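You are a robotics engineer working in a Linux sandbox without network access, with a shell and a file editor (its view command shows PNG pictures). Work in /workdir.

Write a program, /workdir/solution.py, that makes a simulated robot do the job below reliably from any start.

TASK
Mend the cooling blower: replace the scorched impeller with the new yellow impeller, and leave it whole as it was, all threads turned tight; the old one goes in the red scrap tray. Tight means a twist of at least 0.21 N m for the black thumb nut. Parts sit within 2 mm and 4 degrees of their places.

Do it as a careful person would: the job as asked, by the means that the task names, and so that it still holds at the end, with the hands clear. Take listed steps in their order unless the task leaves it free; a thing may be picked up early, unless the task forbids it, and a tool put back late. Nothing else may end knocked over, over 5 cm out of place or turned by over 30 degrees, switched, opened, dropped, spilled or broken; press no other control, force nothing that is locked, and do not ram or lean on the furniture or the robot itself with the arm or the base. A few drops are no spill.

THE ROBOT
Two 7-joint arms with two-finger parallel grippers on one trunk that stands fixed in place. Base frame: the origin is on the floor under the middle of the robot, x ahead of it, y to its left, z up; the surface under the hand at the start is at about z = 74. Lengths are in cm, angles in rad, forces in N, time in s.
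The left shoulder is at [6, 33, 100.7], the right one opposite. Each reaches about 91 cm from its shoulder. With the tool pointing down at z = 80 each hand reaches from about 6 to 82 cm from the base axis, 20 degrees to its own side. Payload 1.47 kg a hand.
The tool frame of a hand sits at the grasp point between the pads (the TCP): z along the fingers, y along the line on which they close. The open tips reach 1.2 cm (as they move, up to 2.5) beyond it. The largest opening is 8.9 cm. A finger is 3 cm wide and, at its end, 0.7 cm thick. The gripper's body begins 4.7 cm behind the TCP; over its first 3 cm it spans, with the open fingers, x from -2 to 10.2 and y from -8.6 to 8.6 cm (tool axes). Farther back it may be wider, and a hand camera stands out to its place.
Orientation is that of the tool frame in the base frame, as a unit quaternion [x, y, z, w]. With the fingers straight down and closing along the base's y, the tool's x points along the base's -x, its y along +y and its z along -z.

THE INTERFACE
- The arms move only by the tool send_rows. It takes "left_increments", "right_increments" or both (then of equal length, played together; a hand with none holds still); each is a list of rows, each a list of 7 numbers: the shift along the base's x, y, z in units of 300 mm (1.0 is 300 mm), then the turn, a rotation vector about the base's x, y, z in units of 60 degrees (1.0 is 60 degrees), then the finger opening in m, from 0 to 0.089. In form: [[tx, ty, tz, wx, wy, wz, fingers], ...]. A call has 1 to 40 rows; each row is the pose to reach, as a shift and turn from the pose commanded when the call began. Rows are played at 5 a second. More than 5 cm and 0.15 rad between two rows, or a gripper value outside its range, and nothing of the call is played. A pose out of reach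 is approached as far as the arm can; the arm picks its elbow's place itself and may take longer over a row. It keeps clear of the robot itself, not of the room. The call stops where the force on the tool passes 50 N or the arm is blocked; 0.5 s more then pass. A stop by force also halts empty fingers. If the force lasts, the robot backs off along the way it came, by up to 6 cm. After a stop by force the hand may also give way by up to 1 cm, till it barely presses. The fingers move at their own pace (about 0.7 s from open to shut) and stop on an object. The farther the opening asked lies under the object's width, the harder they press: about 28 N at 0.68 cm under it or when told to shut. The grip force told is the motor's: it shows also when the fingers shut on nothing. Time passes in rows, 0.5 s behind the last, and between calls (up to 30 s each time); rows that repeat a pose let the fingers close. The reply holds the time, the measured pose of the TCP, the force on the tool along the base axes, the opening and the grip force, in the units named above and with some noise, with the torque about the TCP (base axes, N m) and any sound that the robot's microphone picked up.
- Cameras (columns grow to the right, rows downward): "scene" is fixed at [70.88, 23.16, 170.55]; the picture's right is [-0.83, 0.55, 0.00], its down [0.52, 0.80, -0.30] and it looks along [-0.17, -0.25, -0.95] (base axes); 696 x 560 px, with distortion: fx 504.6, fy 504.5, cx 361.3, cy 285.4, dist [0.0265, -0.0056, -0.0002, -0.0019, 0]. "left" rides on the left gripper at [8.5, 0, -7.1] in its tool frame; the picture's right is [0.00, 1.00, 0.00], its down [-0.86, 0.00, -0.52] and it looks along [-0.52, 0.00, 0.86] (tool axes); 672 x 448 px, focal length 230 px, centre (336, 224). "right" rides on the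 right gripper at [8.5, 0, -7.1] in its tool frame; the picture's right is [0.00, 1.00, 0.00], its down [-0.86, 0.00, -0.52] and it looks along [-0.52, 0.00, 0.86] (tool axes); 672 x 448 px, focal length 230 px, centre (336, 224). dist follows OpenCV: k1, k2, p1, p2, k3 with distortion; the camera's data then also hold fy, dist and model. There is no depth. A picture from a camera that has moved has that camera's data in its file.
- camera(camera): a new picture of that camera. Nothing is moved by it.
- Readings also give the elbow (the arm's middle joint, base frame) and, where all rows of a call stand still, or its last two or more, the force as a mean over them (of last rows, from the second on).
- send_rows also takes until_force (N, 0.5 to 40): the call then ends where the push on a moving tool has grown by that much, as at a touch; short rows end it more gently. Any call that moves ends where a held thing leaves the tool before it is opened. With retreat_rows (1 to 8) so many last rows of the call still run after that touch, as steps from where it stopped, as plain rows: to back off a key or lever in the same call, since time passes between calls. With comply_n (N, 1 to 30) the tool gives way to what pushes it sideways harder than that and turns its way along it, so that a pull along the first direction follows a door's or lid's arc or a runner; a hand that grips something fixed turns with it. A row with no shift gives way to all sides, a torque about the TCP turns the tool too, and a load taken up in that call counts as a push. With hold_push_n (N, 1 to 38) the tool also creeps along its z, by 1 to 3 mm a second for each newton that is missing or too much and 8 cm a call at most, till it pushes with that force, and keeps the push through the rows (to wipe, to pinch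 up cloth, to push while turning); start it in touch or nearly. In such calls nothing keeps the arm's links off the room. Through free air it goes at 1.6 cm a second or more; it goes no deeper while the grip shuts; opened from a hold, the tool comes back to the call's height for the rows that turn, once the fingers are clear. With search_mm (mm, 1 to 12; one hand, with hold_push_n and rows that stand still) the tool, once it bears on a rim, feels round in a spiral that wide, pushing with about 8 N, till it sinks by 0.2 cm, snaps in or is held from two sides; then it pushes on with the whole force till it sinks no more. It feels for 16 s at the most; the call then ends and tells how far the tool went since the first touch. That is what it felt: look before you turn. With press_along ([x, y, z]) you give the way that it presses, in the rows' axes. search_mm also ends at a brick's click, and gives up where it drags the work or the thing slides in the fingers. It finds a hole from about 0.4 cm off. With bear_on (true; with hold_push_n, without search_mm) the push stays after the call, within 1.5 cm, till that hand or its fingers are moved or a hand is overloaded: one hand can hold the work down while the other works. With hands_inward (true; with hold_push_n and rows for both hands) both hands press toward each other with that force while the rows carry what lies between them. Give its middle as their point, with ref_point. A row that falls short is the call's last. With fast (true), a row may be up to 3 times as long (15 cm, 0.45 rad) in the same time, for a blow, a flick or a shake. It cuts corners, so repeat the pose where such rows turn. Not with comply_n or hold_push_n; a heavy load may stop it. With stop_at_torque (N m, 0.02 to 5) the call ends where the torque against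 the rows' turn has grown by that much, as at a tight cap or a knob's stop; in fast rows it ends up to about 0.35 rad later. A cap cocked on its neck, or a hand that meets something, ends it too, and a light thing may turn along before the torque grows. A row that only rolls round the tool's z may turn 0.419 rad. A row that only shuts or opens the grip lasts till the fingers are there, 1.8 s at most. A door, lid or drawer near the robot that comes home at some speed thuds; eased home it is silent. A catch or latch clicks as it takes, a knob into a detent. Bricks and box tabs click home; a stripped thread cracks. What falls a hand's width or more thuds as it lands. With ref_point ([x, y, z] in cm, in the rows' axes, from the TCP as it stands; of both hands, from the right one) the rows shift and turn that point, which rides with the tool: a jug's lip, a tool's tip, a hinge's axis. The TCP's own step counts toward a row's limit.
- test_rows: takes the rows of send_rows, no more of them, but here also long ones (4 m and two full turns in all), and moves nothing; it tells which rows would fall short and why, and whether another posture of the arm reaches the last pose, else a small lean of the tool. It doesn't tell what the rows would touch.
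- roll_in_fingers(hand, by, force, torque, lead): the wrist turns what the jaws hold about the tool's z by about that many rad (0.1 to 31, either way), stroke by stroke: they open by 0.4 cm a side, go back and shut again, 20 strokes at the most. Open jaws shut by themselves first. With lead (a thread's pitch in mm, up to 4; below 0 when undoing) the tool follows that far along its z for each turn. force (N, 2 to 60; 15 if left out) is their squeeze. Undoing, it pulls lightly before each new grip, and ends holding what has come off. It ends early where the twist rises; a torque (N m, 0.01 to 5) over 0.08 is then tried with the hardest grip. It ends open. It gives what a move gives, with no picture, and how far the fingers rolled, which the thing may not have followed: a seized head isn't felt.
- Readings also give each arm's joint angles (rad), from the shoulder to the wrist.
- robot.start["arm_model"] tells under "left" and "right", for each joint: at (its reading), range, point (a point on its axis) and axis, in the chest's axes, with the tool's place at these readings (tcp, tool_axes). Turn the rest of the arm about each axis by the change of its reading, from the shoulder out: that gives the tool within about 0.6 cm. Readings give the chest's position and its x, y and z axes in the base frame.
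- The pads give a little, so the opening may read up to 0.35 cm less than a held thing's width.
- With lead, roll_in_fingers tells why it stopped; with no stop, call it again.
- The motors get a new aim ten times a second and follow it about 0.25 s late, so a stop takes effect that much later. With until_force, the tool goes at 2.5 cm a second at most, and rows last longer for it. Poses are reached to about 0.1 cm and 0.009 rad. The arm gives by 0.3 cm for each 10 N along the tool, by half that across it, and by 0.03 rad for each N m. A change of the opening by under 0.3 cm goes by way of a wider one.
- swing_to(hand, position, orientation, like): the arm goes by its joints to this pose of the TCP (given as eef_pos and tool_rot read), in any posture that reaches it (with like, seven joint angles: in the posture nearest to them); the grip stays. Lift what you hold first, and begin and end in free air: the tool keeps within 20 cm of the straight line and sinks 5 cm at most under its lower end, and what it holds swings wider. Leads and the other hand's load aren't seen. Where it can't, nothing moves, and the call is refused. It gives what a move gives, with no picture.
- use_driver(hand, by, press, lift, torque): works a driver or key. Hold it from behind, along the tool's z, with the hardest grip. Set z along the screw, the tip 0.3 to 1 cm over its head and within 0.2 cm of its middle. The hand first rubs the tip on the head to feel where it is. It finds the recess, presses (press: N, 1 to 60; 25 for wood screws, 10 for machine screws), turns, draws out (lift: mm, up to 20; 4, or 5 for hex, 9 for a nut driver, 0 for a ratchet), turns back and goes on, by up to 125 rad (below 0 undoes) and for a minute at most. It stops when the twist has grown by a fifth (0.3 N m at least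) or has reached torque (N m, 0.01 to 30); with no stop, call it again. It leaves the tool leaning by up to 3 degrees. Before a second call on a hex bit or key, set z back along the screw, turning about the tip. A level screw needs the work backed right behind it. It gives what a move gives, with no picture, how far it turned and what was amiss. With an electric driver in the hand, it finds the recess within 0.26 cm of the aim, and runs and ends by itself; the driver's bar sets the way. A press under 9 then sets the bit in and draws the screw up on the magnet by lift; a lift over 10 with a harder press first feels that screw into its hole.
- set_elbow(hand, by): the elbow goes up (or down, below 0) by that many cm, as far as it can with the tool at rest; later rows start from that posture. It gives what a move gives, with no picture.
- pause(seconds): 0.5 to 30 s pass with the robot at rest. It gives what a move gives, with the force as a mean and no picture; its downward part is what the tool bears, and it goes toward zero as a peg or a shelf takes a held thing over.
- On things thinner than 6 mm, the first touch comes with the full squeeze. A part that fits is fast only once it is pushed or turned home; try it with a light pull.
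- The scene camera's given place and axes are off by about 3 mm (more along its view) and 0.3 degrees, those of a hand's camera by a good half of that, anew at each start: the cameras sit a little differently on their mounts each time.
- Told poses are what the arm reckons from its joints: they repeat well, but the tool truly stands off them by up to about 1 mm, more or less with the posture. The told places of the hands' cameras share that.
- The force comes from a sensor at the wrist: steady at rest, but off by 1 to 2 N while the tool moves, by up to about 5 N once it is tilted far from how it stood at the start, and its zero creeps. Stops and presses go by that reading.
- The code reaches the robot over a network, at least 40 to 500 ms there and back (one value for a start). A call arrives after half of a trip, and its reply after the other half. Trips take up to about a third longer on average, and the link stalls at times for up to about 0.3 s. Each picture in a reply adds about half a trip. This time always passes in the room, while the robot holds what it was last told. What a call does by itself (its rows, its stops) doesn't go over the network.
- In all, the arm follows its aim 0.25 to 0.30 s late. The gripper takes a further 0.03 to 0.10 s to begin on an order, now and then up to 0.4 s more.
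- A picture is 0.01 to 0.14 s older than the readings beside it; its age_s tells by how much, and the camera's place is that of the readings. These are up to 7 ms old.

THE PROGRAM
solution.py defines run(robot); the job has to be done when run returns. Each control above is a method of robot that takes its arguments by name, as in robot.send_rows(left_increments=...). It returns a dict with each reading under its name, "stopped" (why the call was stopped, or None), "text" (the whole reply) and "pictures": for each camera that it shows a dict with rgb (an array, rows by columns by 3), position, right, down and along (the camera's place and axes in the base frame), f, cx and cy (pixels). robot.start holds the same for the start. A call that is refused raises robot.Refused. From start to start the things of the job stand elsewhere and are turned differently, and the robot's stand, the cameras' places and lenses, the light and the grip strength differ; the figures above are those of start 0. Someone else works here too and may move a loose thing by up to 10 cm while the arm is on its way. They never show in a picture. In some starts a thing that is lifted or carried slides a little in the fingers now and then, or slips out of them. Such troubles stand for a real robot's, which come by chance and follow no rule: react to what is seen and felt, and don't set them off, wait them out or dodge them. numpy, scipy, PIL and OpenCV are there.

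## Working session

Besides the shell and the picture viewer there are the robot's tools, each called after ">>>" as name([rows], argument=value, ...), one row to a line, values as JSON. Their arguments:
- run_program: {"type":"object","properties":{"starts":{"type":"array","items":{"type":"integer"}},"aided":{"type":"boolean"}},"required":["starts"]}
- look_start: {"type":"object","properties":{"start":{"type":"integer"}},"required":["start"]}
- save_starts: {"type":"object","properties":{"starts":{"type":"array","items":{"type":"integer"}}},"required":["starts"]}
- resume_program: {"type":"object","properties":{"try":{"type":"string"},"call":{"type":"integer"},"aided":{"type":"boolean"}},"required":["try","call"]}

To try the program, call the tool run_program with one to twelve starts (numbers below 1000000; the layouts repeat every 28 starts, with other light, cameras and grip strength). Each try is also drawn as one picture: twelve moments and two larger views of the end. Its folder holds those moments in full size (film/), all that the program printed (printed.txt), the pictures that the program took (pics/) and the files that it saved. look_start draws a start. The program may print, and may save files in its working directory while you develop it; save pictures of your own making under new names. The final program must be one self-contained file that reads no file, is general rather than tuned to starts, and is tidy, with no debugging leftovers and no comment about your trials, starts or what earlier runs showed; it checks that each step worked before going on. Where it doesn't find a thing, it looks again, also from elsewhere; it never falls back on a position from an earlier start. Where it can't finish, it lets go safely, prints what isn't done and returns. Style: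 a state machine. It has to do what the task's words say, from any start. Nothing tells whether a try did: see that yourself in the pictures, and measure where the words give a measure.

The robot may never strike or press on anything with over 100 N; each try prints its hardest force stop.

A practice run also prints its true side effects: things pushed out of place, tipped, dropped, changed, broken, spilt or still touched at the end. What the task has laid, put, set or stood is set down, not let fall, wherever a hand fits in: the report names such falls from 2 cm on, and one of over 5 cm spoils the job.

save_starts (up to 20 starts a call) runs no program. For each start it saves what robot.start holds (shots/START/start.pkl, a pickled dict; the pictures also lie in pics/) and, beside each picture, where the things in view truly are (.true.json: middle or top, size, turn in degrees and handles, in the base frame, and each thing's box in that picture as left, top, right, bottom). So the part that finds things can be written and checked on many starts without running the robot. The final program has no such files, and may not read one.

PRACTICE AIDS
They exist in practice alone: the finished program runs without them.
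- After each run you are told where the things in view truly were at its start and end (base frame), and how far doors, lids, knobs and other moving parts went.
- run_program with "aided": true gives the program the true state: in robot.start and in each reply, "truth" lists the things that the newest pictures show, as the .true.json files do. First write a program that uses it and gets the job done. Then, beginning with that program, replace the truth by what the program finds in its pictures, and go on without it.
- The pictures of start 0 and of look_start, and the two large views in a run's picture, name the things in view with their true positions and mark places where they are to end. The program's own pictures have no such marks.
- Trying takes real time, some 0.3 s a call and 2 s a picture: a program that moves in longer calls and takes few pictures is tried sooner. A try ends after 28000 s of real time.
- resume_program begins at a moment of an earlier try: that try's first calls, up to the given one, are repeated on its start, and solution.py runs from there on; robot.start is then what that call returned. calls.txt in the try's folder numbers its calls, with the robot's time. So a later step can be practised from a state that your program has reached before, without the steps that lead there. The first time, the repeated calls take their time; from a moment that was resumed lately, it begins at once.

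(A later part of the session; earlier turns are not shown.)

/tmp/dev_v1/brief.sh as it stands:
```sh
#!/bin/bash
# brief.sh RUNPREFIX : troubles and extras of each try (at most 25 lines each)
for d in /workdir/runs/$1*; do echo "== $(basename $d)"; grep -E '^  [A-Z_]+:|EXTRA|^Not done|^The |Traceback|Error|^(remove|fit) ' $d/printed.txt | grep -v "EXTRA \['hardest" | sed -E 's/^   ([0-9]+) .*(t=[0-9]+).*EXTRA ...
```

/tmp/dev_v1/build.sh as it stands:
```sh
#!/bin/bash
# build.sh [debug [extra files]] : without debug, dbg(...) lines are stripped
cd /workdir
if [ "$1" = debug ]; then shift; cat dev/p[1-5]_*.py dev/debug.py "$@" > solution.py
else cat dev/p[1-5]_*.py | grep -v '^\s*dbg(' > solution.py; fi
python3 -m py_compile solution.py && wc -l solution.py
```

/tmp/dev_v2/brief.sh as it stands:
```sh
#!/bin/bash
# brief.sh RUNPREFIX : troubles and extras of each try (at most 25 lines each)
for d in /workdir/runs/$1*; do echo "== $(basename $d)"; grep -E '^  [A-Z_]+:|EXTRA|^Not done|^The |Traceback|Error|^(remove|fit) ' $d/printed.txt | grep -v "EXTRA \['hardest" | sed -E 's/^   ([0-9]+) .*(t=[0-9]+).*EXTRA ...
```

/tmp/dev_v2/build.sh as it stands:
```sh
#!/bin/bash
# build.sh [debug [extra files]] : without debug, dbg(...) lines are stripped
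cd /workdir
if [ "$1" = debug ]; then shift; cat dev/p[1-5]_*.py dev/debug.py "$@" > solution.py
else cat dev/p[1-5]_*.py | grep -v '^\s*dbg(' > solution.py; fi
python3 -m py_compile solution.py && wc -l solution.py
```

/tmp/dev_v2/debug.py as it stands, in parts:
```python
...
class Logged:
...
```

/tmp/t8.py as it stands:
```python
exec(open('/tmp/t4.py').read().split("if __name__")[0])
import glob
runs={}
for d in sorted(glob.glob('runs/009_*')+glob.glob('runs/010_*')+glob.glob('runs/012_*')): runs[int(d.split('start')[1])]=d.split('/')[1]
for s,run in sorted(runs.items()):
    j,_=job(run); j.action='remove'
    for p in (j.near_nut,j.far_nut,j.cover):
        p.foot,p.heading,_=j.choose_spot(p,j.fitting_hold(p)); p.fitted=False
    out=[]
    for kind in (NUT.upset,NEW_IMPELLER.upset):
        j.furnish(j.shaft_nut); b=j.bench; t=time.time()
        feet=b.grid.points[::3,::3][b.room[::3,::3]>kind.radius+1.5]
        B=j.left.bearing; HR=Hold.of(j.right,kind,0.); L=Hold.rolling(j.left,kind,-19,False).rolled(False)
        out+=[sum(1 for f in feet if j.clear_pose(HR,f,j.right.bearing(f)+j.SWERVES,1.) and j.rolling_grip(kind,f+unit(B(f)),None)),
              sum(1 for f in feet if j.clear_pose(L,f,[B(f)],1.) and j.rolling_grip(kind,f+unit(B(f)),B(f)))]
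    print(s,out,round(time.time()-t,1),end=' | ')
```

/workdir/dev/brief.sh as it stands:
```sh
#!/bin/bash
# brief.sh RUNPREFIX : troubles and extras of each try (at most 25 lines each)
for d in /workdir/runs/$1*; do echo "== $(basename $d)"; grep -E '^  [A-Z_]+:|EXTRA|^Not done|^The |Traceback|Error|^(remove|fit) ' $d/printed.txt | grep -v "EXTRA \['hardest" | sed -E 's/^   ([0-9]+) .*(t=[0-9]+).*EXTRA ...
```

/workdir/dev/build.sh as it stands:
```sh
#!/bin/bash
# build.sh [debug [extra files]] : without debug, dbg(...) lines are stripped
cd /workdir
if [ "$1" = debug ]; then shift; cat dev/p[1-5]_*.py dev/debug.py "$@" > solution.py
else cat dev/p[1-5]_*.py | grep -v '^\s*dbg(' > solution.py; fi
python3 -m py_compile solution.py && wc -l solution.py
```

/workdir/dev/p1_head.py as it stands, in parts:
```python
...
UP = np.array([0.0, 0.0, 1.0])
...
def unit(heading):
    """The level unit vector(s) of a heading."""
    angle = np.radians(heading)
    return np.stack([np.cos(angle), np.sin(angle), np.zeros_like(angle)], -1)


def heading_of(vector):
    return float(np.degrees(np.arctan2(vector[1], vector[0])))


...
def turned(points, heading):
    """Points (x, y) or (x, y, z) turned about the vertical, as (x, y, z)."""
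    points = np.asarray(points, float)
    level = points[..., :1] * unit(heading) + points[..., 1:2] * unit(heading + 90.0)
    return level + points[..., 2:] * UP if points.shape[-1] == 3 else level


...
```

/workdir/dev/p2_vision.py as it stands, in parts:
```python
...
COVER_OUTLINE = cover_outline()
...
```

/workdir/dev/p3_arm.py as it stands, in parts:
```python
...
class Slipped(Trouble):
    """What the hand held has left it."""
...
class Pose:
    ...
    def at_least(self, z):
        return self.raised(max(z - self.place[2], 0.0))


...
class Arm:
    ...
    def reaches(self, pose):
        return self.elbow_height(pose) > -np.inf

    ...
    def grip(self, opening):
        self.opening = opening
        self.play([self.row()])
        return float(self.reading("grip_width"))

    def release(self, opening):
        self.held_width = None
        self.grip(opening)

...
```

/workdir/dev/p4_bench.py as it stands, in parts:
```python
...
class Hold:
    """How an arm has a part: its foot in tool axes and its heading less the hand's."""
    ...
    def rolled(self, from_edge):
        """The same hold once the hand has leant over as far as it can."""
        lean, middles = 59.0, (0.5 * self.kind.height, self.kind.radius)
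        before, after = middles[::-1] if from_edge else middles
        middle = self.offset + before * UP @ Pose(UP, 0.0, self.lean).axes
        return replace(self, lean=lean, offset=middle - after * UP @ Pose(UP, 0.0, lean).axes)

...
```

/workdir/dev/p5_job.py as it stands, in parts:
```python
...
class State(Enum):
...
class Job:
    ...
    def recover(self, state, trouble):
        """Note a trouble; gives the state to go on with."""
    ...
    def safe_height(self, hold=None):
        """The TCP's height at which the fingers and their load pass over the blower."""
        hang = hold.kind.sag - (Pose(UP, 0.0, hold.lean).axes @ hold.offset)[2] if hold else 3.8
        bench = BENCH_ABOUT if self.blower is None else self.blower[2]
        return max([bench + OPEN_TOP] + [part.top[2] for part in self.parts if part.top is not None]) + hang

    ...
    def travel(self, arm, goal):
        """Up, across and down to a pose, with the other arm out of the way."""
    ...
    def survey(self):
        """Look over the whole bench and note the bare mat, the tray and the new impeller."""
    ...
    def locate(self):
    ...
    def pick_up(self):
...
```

```bash
cd /workdir; sed -i 's/ R=Hold/ HR=Hold/; s/clear_pose(R,/clear_pose(HR,/' /tmp/t8.py; python3 /tmp/t8.py
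```

```text
0 [60, 12, 21, 1] 0.3 | 1 [36, 6, 8, 1] 0.3 | 2 [27, 22, 12, 7] 0.5 | 3 [93, 107, 26, 47] 0.6 | 4 [68, 14, 25, 29] 0.5 | 5 [40, 28, 17, 21] 0.6 | 6 [58, 7, 11, 10] 0.2 | 7 [84, 30, 25, 21] 0.5 | 8 [104, 29, 52, 12] 0.5 | 9 [71, 12, 24, 11] 0.3 | 10 [37, 6, 10, 6] 0.2 | 11 [57, 62, 23, 48] 0.8 | 12 [56, 63, 6, 39] 0.6 | 13 [2, 3, 0, 11] 0.4 | 14 [110, 178, 55, 121] 0.6 | 15 [83, 21, 39, 7] 0.5 | 16 [68, 27, 25, 8] 0.4 | 17 [117, 143, 34, 68] 0.4 | 18 [67, 26, 24, 8] 0.3 | 21 [32, 46, 5, 7] 0.5 | 22 [83, 104, 25, 45] 0.6 | 25 [65, 26, 25, 9] 0.2 | 26 [39, 18, 15, 3] 0.4 | 27 [7, 6, 0, 12] 0.5 | 
```

```bash
cd /workdir
cat > dev/x_drop.py <<'E'

WHAT,N='near_nut',5
class Dropper(Job):
    def where(s):
        T=[t for t in s.right.robot.camera(camera='scene')['truth'] if {'near_nut':'thumb','new':'yellow','cover':'cover'}[WHAT] in t['name']]
        T=[t for t in T if WHAT!='near_nut' or all(np.linalg.norm(t['centre']-(p.seat+.75*UP))>.3 for p in (s.far_nut,s.shaft_nut))]
        return [((np.array(t['centre'])-s.blower).round(1).tolist(),t['tilt']) for t in T]
    def note(s,*a):
        with open('out.txt','a') as f: print(*a,file=f,end=' ')
    def next_part(s):
        part=getattr(s,WHAT)
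        if not hasattr(s,'k'):
            s.k=0; s.rng=np.random.default_rng(int(abs(s.robot.start['right_eef_pos'][0])*100)+SEED)
            if WHAT=='new': s.survey(); s.action,s.part='remove',part
        if s.part is not part: return super().next_part()
        if s.k: s.note('-> ok',s.troubles,round(s.right.reply['time_s']-s.t),'s\n')
        s.k+=1
        if s.k>N: return State.DONE
        s.troubles,s.tried=0,[]
        s.locate(); s.pick_up()
        hold=s.hold; arm=hold.arm
        while True:
            p=s.blower+turned(COVER_OUTLINE[s.rng.integers(140)],0); p=p+unit(heading_of(p-s.blower))*s.rng.uniform(-.3,.9)*part.kind.radius
            pose=hold.pose(p,arm.pose.heading).at_least(s.safe_height(hold))
            if arm.reaches(pose): break
        s.travel(arm,pose)
        arm.release(part.kind.opening); arm.grip(0.0)
        s.t=arm.reply['time_s']; print('DROP',s.k); s.note('drop',s.k,'call',s.robot.n,s.where())
        return s.recover(State.SET_ASIDE,Slipped('dropped on purpose'))
    def finish(s,state):
        if state is not State.DONE: s.note('-> FAILED',s.where(),'\n')
        super().finish(state)
SEED=0
def run(robot):
    Dropper(Logged(robot)).run(); print(" "*4200)
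E
dev/build.sh debug dev/x_drop.py
```

```text
1617 solution.py
```

>>> run_program(starts=[19,20,23,24,1,13], aided=true)

```text
start 19: the program ran to its end; ended at 838 s after 586 calls; force stops 0; side effects: none; picture: runs/013_start19/film.png
truly, at the start (base frame, cm): yellow impeller middle [74.2, 2.9, 75.6], turned 18.0 degrees; blower cover middle [61.5, -3.1, 82.9], turned 180.0 degrees; black thumb nut middle [61.5, -3.0, 82.9], turned 180.0 degrees; black thumb nut middle [68.3, -3.0, 82.5], turned 180.0 degrees; black thumb nut middle [54.7, -3.0, 82.5], turned 180.0 degrees; scorched impeller middle [61.5, -3.0, 80.6], turned 180.0 degrees; scrap tray top [43.8, -1.5, 74.4], turned 180.0 degrees; leaflet middle [56.1, -28.7, 87.3], turned 177.0 degrees; red scrap tray middle [43.8, -1.5, 75.8], turned 180.0 degrees
truly, at the end (base frame, cm): yellow impeller middle [74.2, 2.9, 75.6], turned 18.0 degrees; blower cover middle [61.5, -3.1, 82.9], turned 180.0 degrees; black thumb nut middle [61.5, -3.0, 82.9], turned 180.0 degrees; black thumb nut middle [68.3, -3.0, 82.5], turned 180.0 degrees; black thumb nut middle [98.6, -23.0, 75.4], turned -2.0 degrees; scorched impeller middle [61.5, -3.0, 80.6], turned 180.0 degrees; scrap tray top [43.8, -1.5, 74.4], turned 180.0 degrees; leaflet middle [56.1, -28.7, 87.3], turned 177.0 degrees; red scrap tray middle [43.8, -1.5, 75.8], turned 180.0 degrees

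start 20: the program ran to its end; ended at 939 s after 649 calls; force stops 0; side effects: none; picture: runs/013_start20/film.png
truly, at the start (base frame, cm): yellow impeller middle [70.2, 1.9, 75.6], turned 60.0 degrees; blower cover middle [61.5, -8.1, 82.9], turned 180.0 degrees; black thumb nut middle [61.5, -8.0, 82.9], turned 180.0 degrees; black thumb nut middle [68.3, -8.0, 82.5], turned 180.0 degrees; black thumb nut middle [54.7, -8.0, 82.5], turned 180.0 degrees; scorched impeller middle [61.5, -8.0, 80.6], turned 180.0 degrees; scrap tray top [43.8, -6.5, 74.4], turned 180.0 degrees; leaflet middle [55.1, -36.3, 87.3], turned 176.0 degrees; red scrap tray middle [43.8, -6.5, 75.8], turned 180.0 degrees
truly, at the end (base frame, cm): yellow impeller middle [70.2, 1.9, 75.6], turned 60.0 degrees; blower cover middle [61.5, -8.1, 82.9], turned 180.0 degrees; black thumb nut middle [61.5, -8.0, 82.9], turned 180.0 degrees; black thumb nut middle [68.3, -8.0, 82.5], turned 180.0 degrees; black thumb nut middle [56.5, -15.2, 75.3], turned -85.0 degrees; scorched impeller middle [61.5, -8.0, 80.6], turned 180.0 degrees; scrap tray top [43.6, -6.5, 74.4], turned 179.0 degrees; leaflet middle [55.1, -36.3, 87.3], turned 176.0 degrees; red scrap tray middle [43.6, -6.5, 75.8], turned 179.0 degrees

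start 23: the program ran to its end; ended at 806 s after 498 calls; force stops 0; side effects: none; picture: runs/013_start23/film.png
truly, at the start (base frame, cm): yellow impeller middle [68.8, -9.9, 75.6], turned -3.0 degrees; blower cover middle [56.5, -8.1, 82.9], turned 180.0 degrees; black thumb nut middle [56.5, -8.0, 82.9], turned 180.0 degrees; black thumb nut middle [63.3, -8.0, 82.5], turned 180.0 degrees; black thumb nut middle [49.7, -8.0, 82.5], turned 180.0 degrees; scorched impeller middle [56.5, -8.0, 80.6], turned 180.0 degrees; scrap tray top [38.8, -6.5, 74.4], turned 180.0 degrees; leaflet middle [54.5, -30.8, 87.3], turned 177.0 degrees; red scrap tray middle [38.8, -6.5, 75.8], turned 180.0 degrees
truly, at the end (base frame, cm): yellow impeller middle [68.8, -9.9, 75.6], turned -3.0 degrees; blower cover middle [56.5, -8.1, 82.9], turned 180.0 degrees; black thumb nut middle [56.5, -8.0, 82.9], turned 180.0 degrees; black thumb nut middle [63.3, -8.0, 82.5], turned 180.0 degrees; black thumb nut middle [85.1, 3.2, 75.4], turned -132.0 degrees; scorched impeller middle [56.5, -8.0, 80.6], turned 180.0 degrees; scrap tray top [38.8, -6.5, 74.4], turned 180.0 degrees; leaflet middle [54.5, -30.8, 87.3], turned 177.0 degrees; red scrap tray middle [38.8, -6.5, 75.8], turned 180.0 degrees

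start 24: the program crashed; ended at 217 s after 102 calls; force stops 0; side effects: none; picture: runs/013_start24/film.png
truly, at the start (base frame, cm): yellow impeller middle [78.1, -2.5, 75.6], turned 77.0 degrees; blower cover middle [56.5, -13.1, 82.9], turned 180.0 degrees; black thumb nut middle [56.5, -13.0, 82.9], turned 180.0 degrees; black thumb nut middle [63.3, -13.0, 82.5], turned 180.0 degrees; black thumb nut middle [49.7, -13.0, 82.5], turned 180.0 degrees; scorched impeller middle [56.5, -13.0, 80.6], turned 180.0 degrees; scrap tray top [38.8, -11.5, 74.4], turned 180.0 degrees; leaflet middle [60.1, -33.6, 87.3], turned -171.0 degrees; red scrap tray middle [38.8, -11.5, 75.8], turned 180.0 degrees
truly, at the end (base frame, cm): yellow impeller middle [78.1, -2.5, 75.6], turned 77.0 degrees; blower cover middle [56.5, -13.1, 82.9], turned 180.0 degrees; black thumb nut middle [56.5, -13.0, 82.9], turned 180.0 degrees; black thumb nut middle [63.3, -13.0, 82.5], turned 180.0 degrees; black thumb nut middle [44.5, -22.5, 74.7], turned -40.0 degrees; scorched impeller middle [56.5, -13.0, 80.6], turned 180.0 degrees; scrap tray top [38.8, -11.5, 74.4], turned 180.0 degrees; red scrap tray middle [38.8, -11.5, 75.8], turned 180.0 degrees; leaflet middle [60.1, -33.6, 87.3], turned -171.0 degrees
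se now lies on the row's line, as far along as  
   90 r 1 t=191 p=[44.52, -22.52, 76.68] h=126.9 F=[0.1, -0.2, -0.2] T=[0.03, 0.01, -0.01] w=3.98 g=0.0 j3=0.5   
   91 r 8 t=193 p=[44.47, -22.49, 88.18] h=126.9 F=[-0.2, 0.1, 0.0] T=[-0.01, -0.02, 0.0] w=3.98 g=0.1 j3=0.6   
   92 r 17 t=198 p=[38.03, -24.37, 89.29] h=15.4 F=[0.0, -0.2, -0.3] T=[0.05, -0.01, -0.01] w=8.89 g=0.0 j3=0.7   
   93 r set_elbow t=199 p=[37.99, -24.39, 89.25] h=15.4 F=[0.0, -0.3, -0.3] T=[0.05, -0.01, 0.0] w=8.89 g=0.1 j3=0.2 {'hand': 'right', 'by': 15}  
   94 r 2 t=201 p=[38.01, -24.38, 89.3] h=15.4 F=[0.0, -0.3, -0.2] T=[0.05, -0.02, 0.0] w=8.89 g=0.0 j3=0.2   
   95 camera right
      truth black thumb nut (44.5, -22.5, 74.7) -40.0 0
   96 r 12 t=205 p=[44.45, -22.36, 88.2] h=95.4 F=[-0.3, -0.3, 0.0] T=[0.04, -0.05, -0.01] w=3.98 g=0.1 j3=-0.0   
   97 r 15 t=209 p=[44.36, -22.41, 80.73] h=95.2 F=[0.0, -0.3, -0.1] T=[0.05, -0.01, -0.01] w=3.98 g=0.0 j3=-0.0 {'until_force': 8.0}  
   98 camera right
   # pick right 0.0 95.355 True [ 44.42  -22.432  75.5  ] [ 44.473 -22.397  75.5  ] 0.0 128.692
   99 r 1 t=211 p=[44.45, -22.48, 80.74] h=95.2 F=[-0.1, 0.1, -0.1] T=[-0.02, -0.03, -0.01] w=3.98 g=0.2 j3=-0.0   
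   100 r 1 t=212 p=[44.5, -22.37, 80.74] h=95.2 F=[0.1, 0.0, -0.3] T=[-0.01, 0.01, 0.0] w=3.98 g=0.1 j3=-0.0   
   101 r 14 t=216 p=[44.44, -22.37, 77.09] h=95.2 F=[-0.6, 0.0, -0.1] T=[0.0, -0.08, -0.01] w=3.98 g=0.0 j3=0.0 {'until_force': 4.0} STOP stopped in row 14 (right hand): the force on the tool changed by as much as was asked; the commanded pose now lies on the row's line, as far along as  
   102 r 2 t=217 p=[44.44, -22.38, 78.05] h=95.2 F=[0.0, -0.4, -0.4] T=[0.05, -0.01, -0.01] w=3.98 g=0.1 j3=0.0   
  NEXT_PART: the fingers met something over the near cover nut
Traceback (most recent call last):
  File "solution.py", line 1617, in run
    Dropper(Logged(robot)).run(); print(" "*4200)
    ~~~~~~~~~~~~~~~~~~~~~~~~~~^^
  File "solution.py", line 830, in run
    state = getattr(self, state.name.lower())()
  File "solution.py", line 1598, in next_part
    if s.k: s.note('-> ok',s.troubles,round(s.right.reply['time_s']-s.t),'s\n')
                                                                    ^^^
AttributeError: 'Dropper' object has no attribute 't'

start 1: the program ran to its end; ended at 523 s after 337 calls; force stops 0; side effects: none; picture: runs/013_start1/film.png
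truly, at the start (base frame, cm): yellow impeller middle [75.1, 5.2, 75.6], turned -158.0 degrees; blower cover middle [61.5, -3.1, 82.9], turned 180.0 degrees; black thumb nut middle [61.5, -3.0, 82.9], turned 180.0 degrees; black thumb nut middle [68.3, -3.0, 82.5], turned 180.0 degrees; black thumb nut middle [54.7, -3.0, 82.5], turned 180.0 degrees; scorched impeller middle [61.5, -3.0, 80.6], turned 180.0 degrees; scrap tray top [43.8, -1.5, 74.4], turned 180.0 degrees; leaflet middle [65.6, -24.9, 87.3], turned 179.0 degrees; red scrap tray middle [43.8, -1.5, 75.8], turned 180.0 degrees
truly, at the end (base frame, cm): yellow impeller middle [75.1, 5.2, 75.6], turned -158.0 degrees; blower cover middle [61.5, -3.1, 82.9], turned 180.0 degrees; black thumb nut middle [61.5, -3.0, 82.9], turned 180.0 degrees; black thumb nut middle [68.3, -3.0, 82.5], turned 180.0 degrees; black thumb nut middle [62.9, -12.5, 74.7], turned -37.0 degrees; scorched impeller middle [61.5, -3.0, 80.6], turned 180.0 degrees; scrap tray top [43.8, -1.5, 74.4], turned 180.0 degrees; leaflet middle [65.6, -25.0, 87.3], turned 179.0 degrees; red scrap tray middle [43.8, -1.5, 75.8], turned 180.0 degrees

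start 13: the program ran to its end; ended at 660 s after 356 calls; force stops 0; side effects: none; picture: runs/013_start13/film.png
truly, at the start (base frame, cm): yellow impeller middle [62.2, 4.0, 75.6], turned 57.0 degrees; blower cover middle [66.5, -8.1, 82.9], turned 180.0 degrees; black thumb nut middle [66.5, -8.0, 82.9], turned 180.0 degrees; black thumb nut middle [73.3, -8.0, 82.5], turned 180.0 degrees; black thumb nut middle [59.7, -8.0, 82.5], turned 180.0 degrees; scorched impeller middle [66.5, -8.0, 80.6], turned 180.0 degrees; scrap tray top [50.1, -7.1, 74.4], turned -180.0 degrees; leaflet middle [63.3, -25.7, 87.3], turned 180.0 degrees; red scrap tray middle [50.1, -7.1, 75.8], turned -180.0 degrees
truly, at the end (base frame, cm): yellow impeller middle [62.2, 4.0, 75.6], turned 57.0 degrees; blower cover middle [66.5, -8.1, 82.9], turned 180.0 degrees; black thumb nut middle [66.5, -8.0, 82.9], turned 180.0 degrees; black thumb nut middle [73.3, -8.0, 82.5], turned 180.0 degrees; black thumb nut middle [67.4, -14.8, 75.5], turned -73.0 degrees; scorched impeller middle [66.5, -8.0, 80.6], turned 180.0 degrees; scrap tray top [50.1, -7.1, 74.4], turned -180.0 degrees; leaflet middle [63.3, -25.7, 87.3], turned 180.0 degrees; red scrap tray middle [50.1, -7.1, 75.8], turned -180.0 degrees
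```

```bash
cd /workdir; tail -n 6 runs/013_*/out.txt; dev/brief.sh 013 9 | cut -c1-110
```

```text
==> runs/013_start1/out.txt <==
drop 1 call 109 [([1.5, -9.5, 0.7], 0)] -> FAILED [([1.4, -9.5, 0.7], 0)] 
 
==> runs/013_start13/out.txt <==
drop 1 call 107 [([0.9, -6.7, 1.5], 172)] -> FAILED [([0.9, -6.7, 1.5], 172)] 
 
==> runs/013_start19/out.txt <==
drop 1 call 105 [([-10.5, 18.6, 0.7], 180)] -> ok 3 160 s
 drop 2 call 205 [([37.2, -20.0, 1.4], 90)] -> FAILED [([37.2, -20.0, 1.4], 90)] 
 
==> runs/013_start20/out.txt <==
drop 1 call 115 [([0.3, 16.7, 0.7], 180)] -> ok 3 174 s
 drop 2 call 220 [([-5.0, -7.2, 1.3], 153)] -> FAILED [([-5.0, -7.2, 1.3], 153)] 
 
==> runs/013_start23/out.txt <==
drop 1 call 109 [([28.7, 11.1, 1.4], 90)] -> FAILED [([28.7, 11.1, 1.4], 90)] 
 == 013_start1
 [remove the near cover nut]
  108 t=192 ['heard: thud']
  SET_ASIDE: dropped on purpose
  LOCATE: the near cover nut is not seen between the fingers
      5   LOCATE: the fingers met something over the near cover nut
  LOCATE: the near cover nut is not seen between the fingers
  LOCATE: the fingers met something over the near cover nut
  LOCATE: the hand met something on its way down
      4   LOCATE: the fingers met something over the near cover nut
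== 013_start13
 [remove the near cover nut]
  SET_ASIDE: dropped on purpose
      3   LOCATE: the hand met something on its way down
  LOCATE: the near cover nut is not to be seen
      6   LOCATE: the hand met something on its way down
  LOCATE: the near cover nut is not to be seen
      2   LOCATE: the hand met something on its way down
Not done: remove the near cover nut, remove the far cover nut, remove the cover, remove the shaft nut, remove 
== 013_start19
 [remove the near cover nut]
  SET_ASIDE: dropped on purpose
      2   LOCATE: the near cover nut had fallen over
  204 t=373 ['heard: thud']
  SET_ASIDE: dropped on purpose
      5   LOCATE: the near cover nut is not to be seen
  407 t=615 ['the right forearm leant on something, up to 21 N']
  LOCATE: stopped in row 12 (right hand): the arm was blocked; the commanded pose is now the measured one
  408 t=617 ['the right forearm leant on something, up to 41 N']
== 013_start20
 [remove the near cover nut]
  SET_ASIDE: dropped on purpose
      2   LOCATE: the near cover nut had fallen over
  SET_ASIDE: dropped on purpose
  LOCATE: the near cover nut is not to be seen
      2   LOCATE: the fingers missed the near cover nut
      2   LOCATE: the near cover nut is not to be seen
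      3   LOCATE: the fingers missed the near cover nut
  LOCATE: the right hand fell short of its aim
== 013_start23
 [remove the near cover nut]
  SET_ASIDE: dropped on purpose
      2   LOCATE: the fingers missed the near cover nut
      6   LOCATE: the near cover nut is not to be seen
  LOCATE: the fingers missed the near cover nut
  LOCATE: the near cover nut is not to be seen
  LOCATE: the fingers missed the near cover nut
      2   LOCATE: the near cover nut is not to be seen
Not done: remove the near cover nut, remove the far cover nut, remove the cover, remove the shaft nut, remove 
== 013_start24
 [remove the near cover nut]
  NEXT_PART: the fingers met something over the near cover nut
Traceback (most recent call last):
AttributeError: 'Dropper' object has no attribute 't'
```

```bash
cd /workdir && wc -l dev/p*.py && cat dev/build.sh && ls runs | tail -20
```

```text
   72 dev/p1_head.py
  335 dev/p2_vision.py
  187 dev/p3_arm.py
  175 dev/p4_bench.py
  784 dev/p5_job.py
    9 dev/pic.py
 1562 total
#!/bin/bash
# build.sh [debug [extra files]] : without debug, dbg(...) lines are stripped
cd /workdir
if [ "$1" = debug ]; then shift; cat dev/p[1-5]_*.py dev/debug.py "$@" > solution.py
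else cat dev/p[1-5]_*.py | grep -v '^\s*dbg(' > solution.py; fi
python3 -m py_compile solution.py && wc -l solution.py
011_start25
011_start8
012_start10
012_start14
012_start16
012_start17
012_start18
012_start22
012_start25
012_start3
012_start4
012_start6
012_start7
012_start9
013_start1
013_start13
013_start19
013_start20
013_start23
013_start24
```

```bash
cd /workdir && cat dev/p1_head.py dev/p2_vision.py
```

```text
"""Replace the scorched impeller of a cooling blower with the new yellow one.

Lengths are in cm and headings in degrees, in the robot's base frame.
"""
from dataclasses import dataclass, replace
from enum import Enum, auto
from functools import cache
from typing import Callable

import cv2
import numpy as np
from scipy import ndimage
from scipy.optimize import least_squares
from scipy.spatial.transform import Rotation

UP = np.array([0.0, 0.0, 1.0])
BENCH_ABOUT = 74.0
LEAFLET_TOP, LEAFLET_SLOPE = 27.0, 2.1

# The blower: heights over the bench, places in its own axes (x along its studs).
STUD_OFFSET = 6.8
IMPELLER_SEAT = 5.0
COVER_SEAT = 7.4
COVER_NUT_SEAT = 7.8
SHAFT_NUT_SEAT = 8.2
OPEN_TOP = 9.7
HOUSING_BORE = 4.7
PLATE_HALF, PLATE_TOP = (8.8, 6.5), 0.8
DUCT_MIDDLE, DUCT_HALF = (-3.0, -6.9), (2.2, 1.8)
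COVER_THICKNESS = 0.4
NUT_HEIGHT = 1.5
TRAY_SIZE, TRAY_RIM, TRAY_FLOOR = (11.0, 14.0), 3.6, 0.4

# The threads: heights over a nut's seat.
PITCH = 0.125
THREAD_TOP = 0.85
STUD_TOP = 1.2


def unit(heading):
    """The level unit vector(s) of a heading."""
    angle = np.radians(heading)
    return np.stack([np.cos(angle), np.sin(angle), np.zeros_like(angle)], -1)


def heading_of(vector):
    return float(np.degrees(np.arctan2(vector[1], vector[0])))


def wrap(angle):
    return (angle + 180.0) % 360.0 - 180.0


def turned(points, heading):
    """Points (x, y) or (x, y, z) turned about the vertical, as (x, y, z)."""
    points = np.asarray(points, float)
    level = points[..., :1] * unit(heading) + points[..., 1:2] * unit(heading + 90.0)
    return level + points[..., 2:] * UP if points.shape[-1] == 3 else level


def circle(radius, count=12):
    return radius * unit(np.linspace(0.0, 360.0, count, endpoint=False))


def at_height(point, z):
    return np.array([point[0], point[1], z], float)


def apart(a, b):
    """The level distance between points."""
    return np.linalg.norm(np.asarray(a)[..., :2] - np.asarray(b)[..., :2], axis=-1)


# ------------------------------------------------------------------ pictures

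class Grid:
    """A square of cells on a level plane; rows run along y, columns along x."""

    def __init__(self, middle, half, step):
        self.middle, self.step, self.n = np.array(middle, float), step, int(round(half / step))
        x, y = np.meshgrid(*[np.arange(-self.n, self.n + 1) * step] * 2)
        self.points = self.middle + np.stack([x, y, np.zeros_like(x)], -1)

    def cells(self, points):
        """Column and row of each point."""
        cells = np.round((np.asarray(points)[..., :2] - self.middle[:2]) / self.step) + self.n
        return np.clip(cells, 0, 2 * self.n).astype(np.int32)

    def read(self, values, points):
        cells = self.cells(points)
        return values[cells[..., 1], cells[..., 0]]

    def inside(self, outline):
        mask = np.zeros(self.points.shape[:2], np.uint8)
        return cv2.fillConvexPoly(mask, cv2.convexHull(self.cells(outline)), 1).astype(bool)


class View:
    """A picture and its camera; mount is a correction (shift, turn) in the camera's axes."""

    def __init__(self, picture, mount=(0.0,) * 6):
        axes = np.array([picture["right"], picture["down"], picture["along"]], float)
        self.picture = picture
        self.position = np.asarray(picture["position"], float) + np.asarray(mount[:3]) @ axes
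        self.axes = Rotation.from_rotvec(mount[3:]).as_matrix() @ axes

    def project(self, points):
        local = (np.asarray(points) - self.position) @ self.axes.T
        depth = np.maximum(local[..., 2], 0.1)
        x, y = local[..., 0] / depth, local[..., 1] / depth
        lens = self.picture
        if lens.get("dist") is not None:
            k1, k2, p1, p2, k3 = lens["dist"]
            x, y = np.clip(x, -1.2, 1.2), np.clip(y, -1.2, 1.2)
            r2 = x * x + y * y
            gain = 1 + k1 * r2 + k2 * r2 ** 2 + k3 * r2 ** 3
            x, y = (x * gain + 2 * p1 * x * y + p2 * (r2 + 2 * x * x),
                    y * gain + 2 * p2 * x * y + p1 * (r2 + 2 * y * y))
        return np.stack([lens["f"] * x + lens["cx"], lens.get("fy", lens["f"]) * y + lens["cy"]], -1)

    def colours(self, points):
        """The colours seen at an array (rows by columns) of points; black outside the picture."""
        pixels = self.project(points).astype(np.float32)
        image = np.asarray(self.picture["rgb"], np.float32)
        return np.maximum(cv2.remap(image, pixels[..., 0], pixels[..., 1], cv2.INTER_CUBIC), 0)

    def slide(self, point, z):
        """The point at height z on the line of sight through a point."""
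        ray = point - self.position
        return self.position + ray * (z - self.position[2]) / ray[2]

    def pixel_size(self, point):
        return float(np.linalg.norm(point - self.position)) / self.picture["f"]


def is_green(rgb):
    r, g, b = np.moveaxis(rgb, -1, 0)
    return (2 * g - r - b > 0.045 * (r + g + b + 30)) & (g > r) & (g > 0.98 * b)


def is_yellow(rgb, depth=0.25):
    r, g, b = np.moveaxis(rgb, -1, 0)
    return (g - b > depth * (g + 25)) & (r > 0.95 * g) & (g > 0.62 * r)


def is_yellowish(rgb):
    """Yellow, also where glare has washed it out."""
    return is_yellow(rgb) | (is_yellow(rgb, 0.12) & (brightness(rgb) > 110))


def is_red(rgb):
    r, g, b = np.moveaxis(rgb, -1, 0)
    return (r - np.maximum(g, b) > 0.22 * (r + 25)) & (g - b < 0.4 * (r - g))


def is_blue(rgb):
    r, g, b = np.moveaxis(rgb, -1, 0)
    return (b - r > 0.09 * (b + r)) & (b > 1.08 * g)


def is_black(rgb):
    return (brightness(rgb) < 70) & (np.ptp(rgb, axis=-1) < 8 + 0.25 * brightness(rgb)) & ~is_green(rgb)


def is_scorched(rgb):
    r, g, b = np.moveaxis(rgb, -1, 0)
    return (r > g) & (g > 0.5 * r) & (r < 130) & ~is_yellow(rgb)


def brightness(rgb):
    return rgb.mean(-1)


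def whiteness(rgb):
    return rgb.min(-1)


def brassiness(rgb):
    return np.maximum(rgb @ np.array([0.6, 0.4, -0.5], np.float32), 0)


@dataclass(frozen=True)
class Mark:
    """A round edge on top of a part, with radii where it is light and where it is dark."""
    radius: float
    light: float
    dark: float
    shade: Callable
    contrast: float
    hidden: int = 1     # of twelve directions, so many may lack the contrast


BRASS_RING = Mark(0.63, 0.5, 0.98, brassiness, 0.22)
NEW_BORE = Mark(0.39, 0.62, 0.2, brassiness, 0.08, hidden=3)
OLD_BORE = Mark(0.39, 0.62, 0.2, brightness, 0.05, hidden=3)
INLET = Mark(2.35, 2.55, 2.17, whiteness, 0.08, hidden=5)


def spot_marks(view, mark, near, within):
    """Likely middles of a mark on the plane through near, as (contrast, point), best first."""
    step = 0.04 if within < 4 else 0.1
    grid = Grid(near, within + max(mark.light, mark.dark), step)
    shade = np.log(cv2.GaussianBlur(mark.shade(view.colours(grid.points)), (0, 0), 0.05 / step) + 12)

    def around(offset):
        return np.roll(shade, tuple(-np.round(offset[1::-1] / step).astype(int)), (0, 1))

    steps = np.sort([around(mark.light * way) - around(mark.dark * way)
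                     for way in unit(np.arange(15.0, 360.0, 30.0))], 0)
    score = steps[:7].mean(0)
    peaks = (score == ndimage.maximum_filter(score, int(1.5 / step))) & (steps[mark.hidden] > mark.contrast)
    peaks &= apart(grid.points, near) <= within
    return sorted(zip(score[peaks].tolist(), grid.points[peaks]), key=lambda peak: -peak[0])[:40]


def find_edges(view, shade, points, ways, span):
    """How far from each point along its way the picture darkens most, and how sharply."""
    offsets = np.linspace(-span, span, 61)
    step = offsets[1] - offsets[0]
    profile = shade(view.colours(points[:, None] + offsets[:, None] * ways[:, None]))
    blur = 0.6 * view.pixel_size(points[0]) / step
    fall = -ndimage.gaussian_filter1d(profile, blur, axis=1, order=1, mode="nearest")
    sharpest = fall.max(1)
    close = np.abs(np.arange(len(offsets)) - fall.argmax(1)[:, None]) <= 2.5 * blur
    weight = np.maximum(fall - 0.6 * sharpest[:, None], 0) * close + 1e-9
    return weight @ offsets / weight.sum(1), np.maximum(sharpest, 0)


def robust_fit(terms, values, strength, tolerance):
    """A linear fit that ignores strays; also gives the share of values that agree with it."""
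    trust = np.minimum(strength / (np.percentile(strength, 70) + 1e-9), 1.0)
    weight = trust
    for scale in np.geomspace(5 * tolerance, tolerance, 8):
        answer = np.linalg.lstsq(terms * weight[:, None], values * weight, rcond=None)[0]
        miss = values - terms @ answer
        weight = trust / (1 + (miss / scale) ** 2)
    return answer, float(np.mean((np.abs(miss) < 1.5 * tolerance) & (trust > 0.15)))


def fit_mark(view, mark, point):
    """The exact middle of a mark that lies about at a point, or None."""
    ways = unit(np.arange(0.0, 360.0, 5.0))
    sign = np.sign(mark.dark - mark.light)
    pixel = view.pixel_size(point)
    for _ in range(3):
        found, strength = find_edges(view, mark.shade, point + mark.radius * ways, sign * ways, 0.13 + pixel)
        (dx, dy, wider), share = robust_fit(ways + UP, sign * found, strength, 0.4 * pixel)
        point = point + [dx, dy, 0.0]
    return point if share > 0.5 and abs(wider) < 0.05 + 0.5 * pixel else None


def find_mark(view, mark, near, within):
    for _, point in spot_marks(view, mark, near, within)[:3]:
        point = fit_mark(view, mark, point)
        if point is not None:
            return point
    return None


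def cross_sights(sightings):
    """The point nearest to the lines of sight of (view, point) pairs, and its widest miss."""
    across, origins = [], []
    for view, point in sightings:
        ray = (point - view.position) / np.linalg.norm(point - view.position)
        across.append(np.eye(3) - np.outer(ray, ray))
        origins.append(across[-1] @ view.position)
    point = np.linalg.lstsq(np.vstack(across), np.hstack(origins), rcond=None)[0]
    return point, max(np.linalg.norm(a @ point - o) for a, o in zip(across, origins))


def range_marks(view, other, mark, near, within, rises):
    """The middles of marks that two views agree on, at any of some heights over near."""
    for level in near[2] + rises:
        for _, point in spot_marks(view, mark, view.slide(near, level), within)[:8]:
            point = fit_mark(view, mark, point)
            match = None if point is None else find_mark(other, mark, point, 0.6)
            if match is not None:
                middle, miss = cross_sights([(view, point), (other, match)])
                if miss < 0.1 and abs(middle[2] - level) < 1.0:
                    yield middle


def cover_outline():
    """Evenly spaced points round the cover, anticlockwise, in the blower's axes."""
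    circle = unit(np.arange(0.0, 360.0, 5.0))[:, :2]
    corners = np.vstack([5.2 * circle, 1.2 * circle + [STUD_OFFSET, 0], 1.2 * circle - [STUD_OFFSET, 0],
                         [[-5.1, -5.2]]])
    hull = cv2.convexHull(corners.astype(np.float32))[:, 0]
    hull = np.vstack([hull, hull[:1]])
    run = np.r_[0, np.cumsum(np.linalg.norm(np.diff(hull, axis=0), axis=1))]
    marks = np.linspace(0, run[-1], 140, endpoint=False)
    return np.stack([np.interp(marks, run, hull[:, 0]), np.interp(marks, run, hull[:, 1])], -1)


COVER_OUTLINE = cover_outline()


def blobs(grid, mask, least, most, fill=True):
    """The points of each patch of a mask whose area lies between two bounds, largest first."""
    mask = ndimage.binary_closing(mask, iterations=2)
    labels, _ = ndimage.label(ndimage.binary_opening(ndimage.binary_fill_holes(mask) if fill else mask, iterations=2))
    areas = np.bincount(labels.ravel()) * grid.step ** 2
    return [grid.points[labels == k] for k in np.argsort(-areas) if k and least < areas[k] < most]


def find_blower(view, near, within):
    """The middle between the two cover nuts of the closed blower and its heading, or None."""
    rings = spot_marks(view, BRASS_RING, near, within)
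    on_cover = [[-4.2, 0], [4.2, 0], [0, 4.3], [0, -4.3], [-3.5, -3.8], [3, 2.6], [-3, 2.6], [3, -2.6]]
    on_duct = np.array(DUCT_MIDDLE) + [[0, 0], [1, 1], [1, -1], [-1, 1], [-1, -1]]
    best, found = 0.0, None
    for contrast_a, a in rings:
        for contrast_b, b in rings:
            if abs(apart(a, b) - 2 * STUD_OFFSET) > 0.9 or contrast_a + contrast_b <= best:
                continue
            middle, heading = (a + b) / 2, heading_of(b - a)
            plate = middle - NUT_HEIGHT * UP
            cover = np.median(view.colours(plate + turned([on_cover], heading))[0], 0) + 1
            duct = view.colours(plate + turned([on_duct], heading))
            nuts = view.colours(np.array([a, b])[:, None] + unit(np.arange(0.0, 360.0, 45.0)))
            if is_blue(duct / cover).mean() > 0.5 and whiteness(cover) > 1.5 * np.median(brightness(nuts)):
                best, found = contrast_a + contrast_b, (middle, heading)
    return found


def find_tray(view, near, within):
    """The corners of the tray's rim, or None."""
    grid = Grid(near, within + 10, 0.2)
    for points in blobs(grid, is_red(view.colours(grid.points)), 70, 280):
        box = cv2.minAreaRect(points[:, :2].astype(np.float32))
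        spare = np.sort(box[1]) - TRAY_SIZE
        if spare.min() > -1.0 and spare.max() < 3.0:
            return np.c_[cv2.boxPoints(box), np.full(4, near[2])]
    return None


def tray_has_moved(view, tray):
    """Whether there is mat inside the rim that the tray had, or red outside it."""
    grid = Grid(tray.mean(0), 13.0, 0.2)
    rgb, inside = view.colours(grid.points), grid.inside(tray)
    changed = is_green(rgb) & ndimage.binary_erosion(inside, iterations=3)
    changed |= is_red(rgb) & ~ndimage.binary_dilation(inside, iterations=6)
    return bool(blobs(grid, changed, 6, np.inf))


def tray_is_filled(view, tray):
    """Whether something of an impeller's size lies in the tray."""
    grid = Grid(tray.mean(0), 10.0, 0.2)
    inside = ndimage.binary_erosion(grid.inside(tray), iterations=3)
    return bool(blobs(grid, inside & is_scorched(view.colours(grid.points)), 12, 70))


def find_yellow(view, near, within):
    """The middles of round yellow patches of an impeller's size."""
    grid = Grid(near, within + 5, 0.2)
    rgb, found = view.colours(grid.points), []
    for points in blobs(grid, is_yellow(rgb), 12, 65) + blobs(grid, is_yellowish(rgb), 24, 65):
        middle, radius = cv2.minEnclosingCircle(points[:, :2].astype(np.float32))
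        if 2.8 < radius < 5.2:
            found.append(at_height(middle, near[2]))
    return found


def find_discs(view, radius, tint, near, within):
    """Discs that may lie any way up, as (middle, heading of the axis if on edge, else None)."""
    grid = Grid(near, within + radius, 0.1)
    rgb = cv2.blur(view.colours(grid.points), (3, 3))
    for mask in (tint(rgb), ~is_green(rgb)):
        for points in blobs(grid, mask, radius ** 2, 4.8 * radius ** 2, fill=False):
            middle, sides, angle = cv2.minAreaRect(points[:, :2].astype(np.float32))
            if 1.7 < max(sides) / radius < 2.5:
                axis = angle + 90.0 * (sides[0] > sides[1])
                yield at_height(middle, near[2]), axis if min(sides) < 0.78 * max(sides) else None


def find_cover(view, near, within):
    """The middle and heading of a cover whose plate lies at near's height, or None."""
    grid, stencil = Grid(near, within + 10, 0.25), Grid((0, 0, 0), 9.5, 0.25)
    rgb = view.colours(grid.points)
    mat = is_green(rgb)
    if not mat.any():
        return None
    pale = (whiteness(rgb) > 1.2 * np.median(brightness(rgb)[mat])) & ~mat & ~is_red(rgb) & ~is_yellow(rgb)
    best, found = 0.6, None
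    for heading in np.arange(-180.0, 180.0, 4.0):
        shape = stencil.inside(turned(COVER_OUTLINE, heading))
        plate = shape & (apart(stencil.points, (0, 0)) > 3.6)
        border = ndimage.binary_dilation(shape, iterations=4) & ~shape
        pattern = (plate / plate.sum() - border / border.sum()).astype(np.float32)
        score = cv2.filter2D(pale.astype(np.float32), -1, pattern, borderType=cv2.BORDER_CONSTANT)
        if score.max() > best:
            best, found = score.max(), (grid.points[np.unravel_index(score.argmax(), score.shape)], heading)
    return found and fit_cover(view, *found)


def fit_cover(view, middle, heading):
    """The cover's middle and heading, refined on the edge of its plate, or None."""
    for span in (0.7, 0.4, 0.3):
        rim = turned(COVER_OUTLINE, heading)
        ways = np.cross(np.roll(rim, -1, 0) - np.roll(rim, 1, 0), UP)
        ways /= np.linalg.norm(ways, axis=1, keepdims=True)
        found, strength = find_edges(view, whiteness, middle + rim, ways, span)
        terms = np.c_[ways[:, :2], np.cross(rim, ways)[:, 2], np.sum(rim * ways, 1)]
        (dx, dy, turn, _), share = robust_fit(terms, found, strength, 0.6 * view.pixel_size(middle))
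        middle, heading = middle + [dx, dy, 0.0], heading + np.degrees(turn)
    return (middle, heading) if share > 0.5 else None
```

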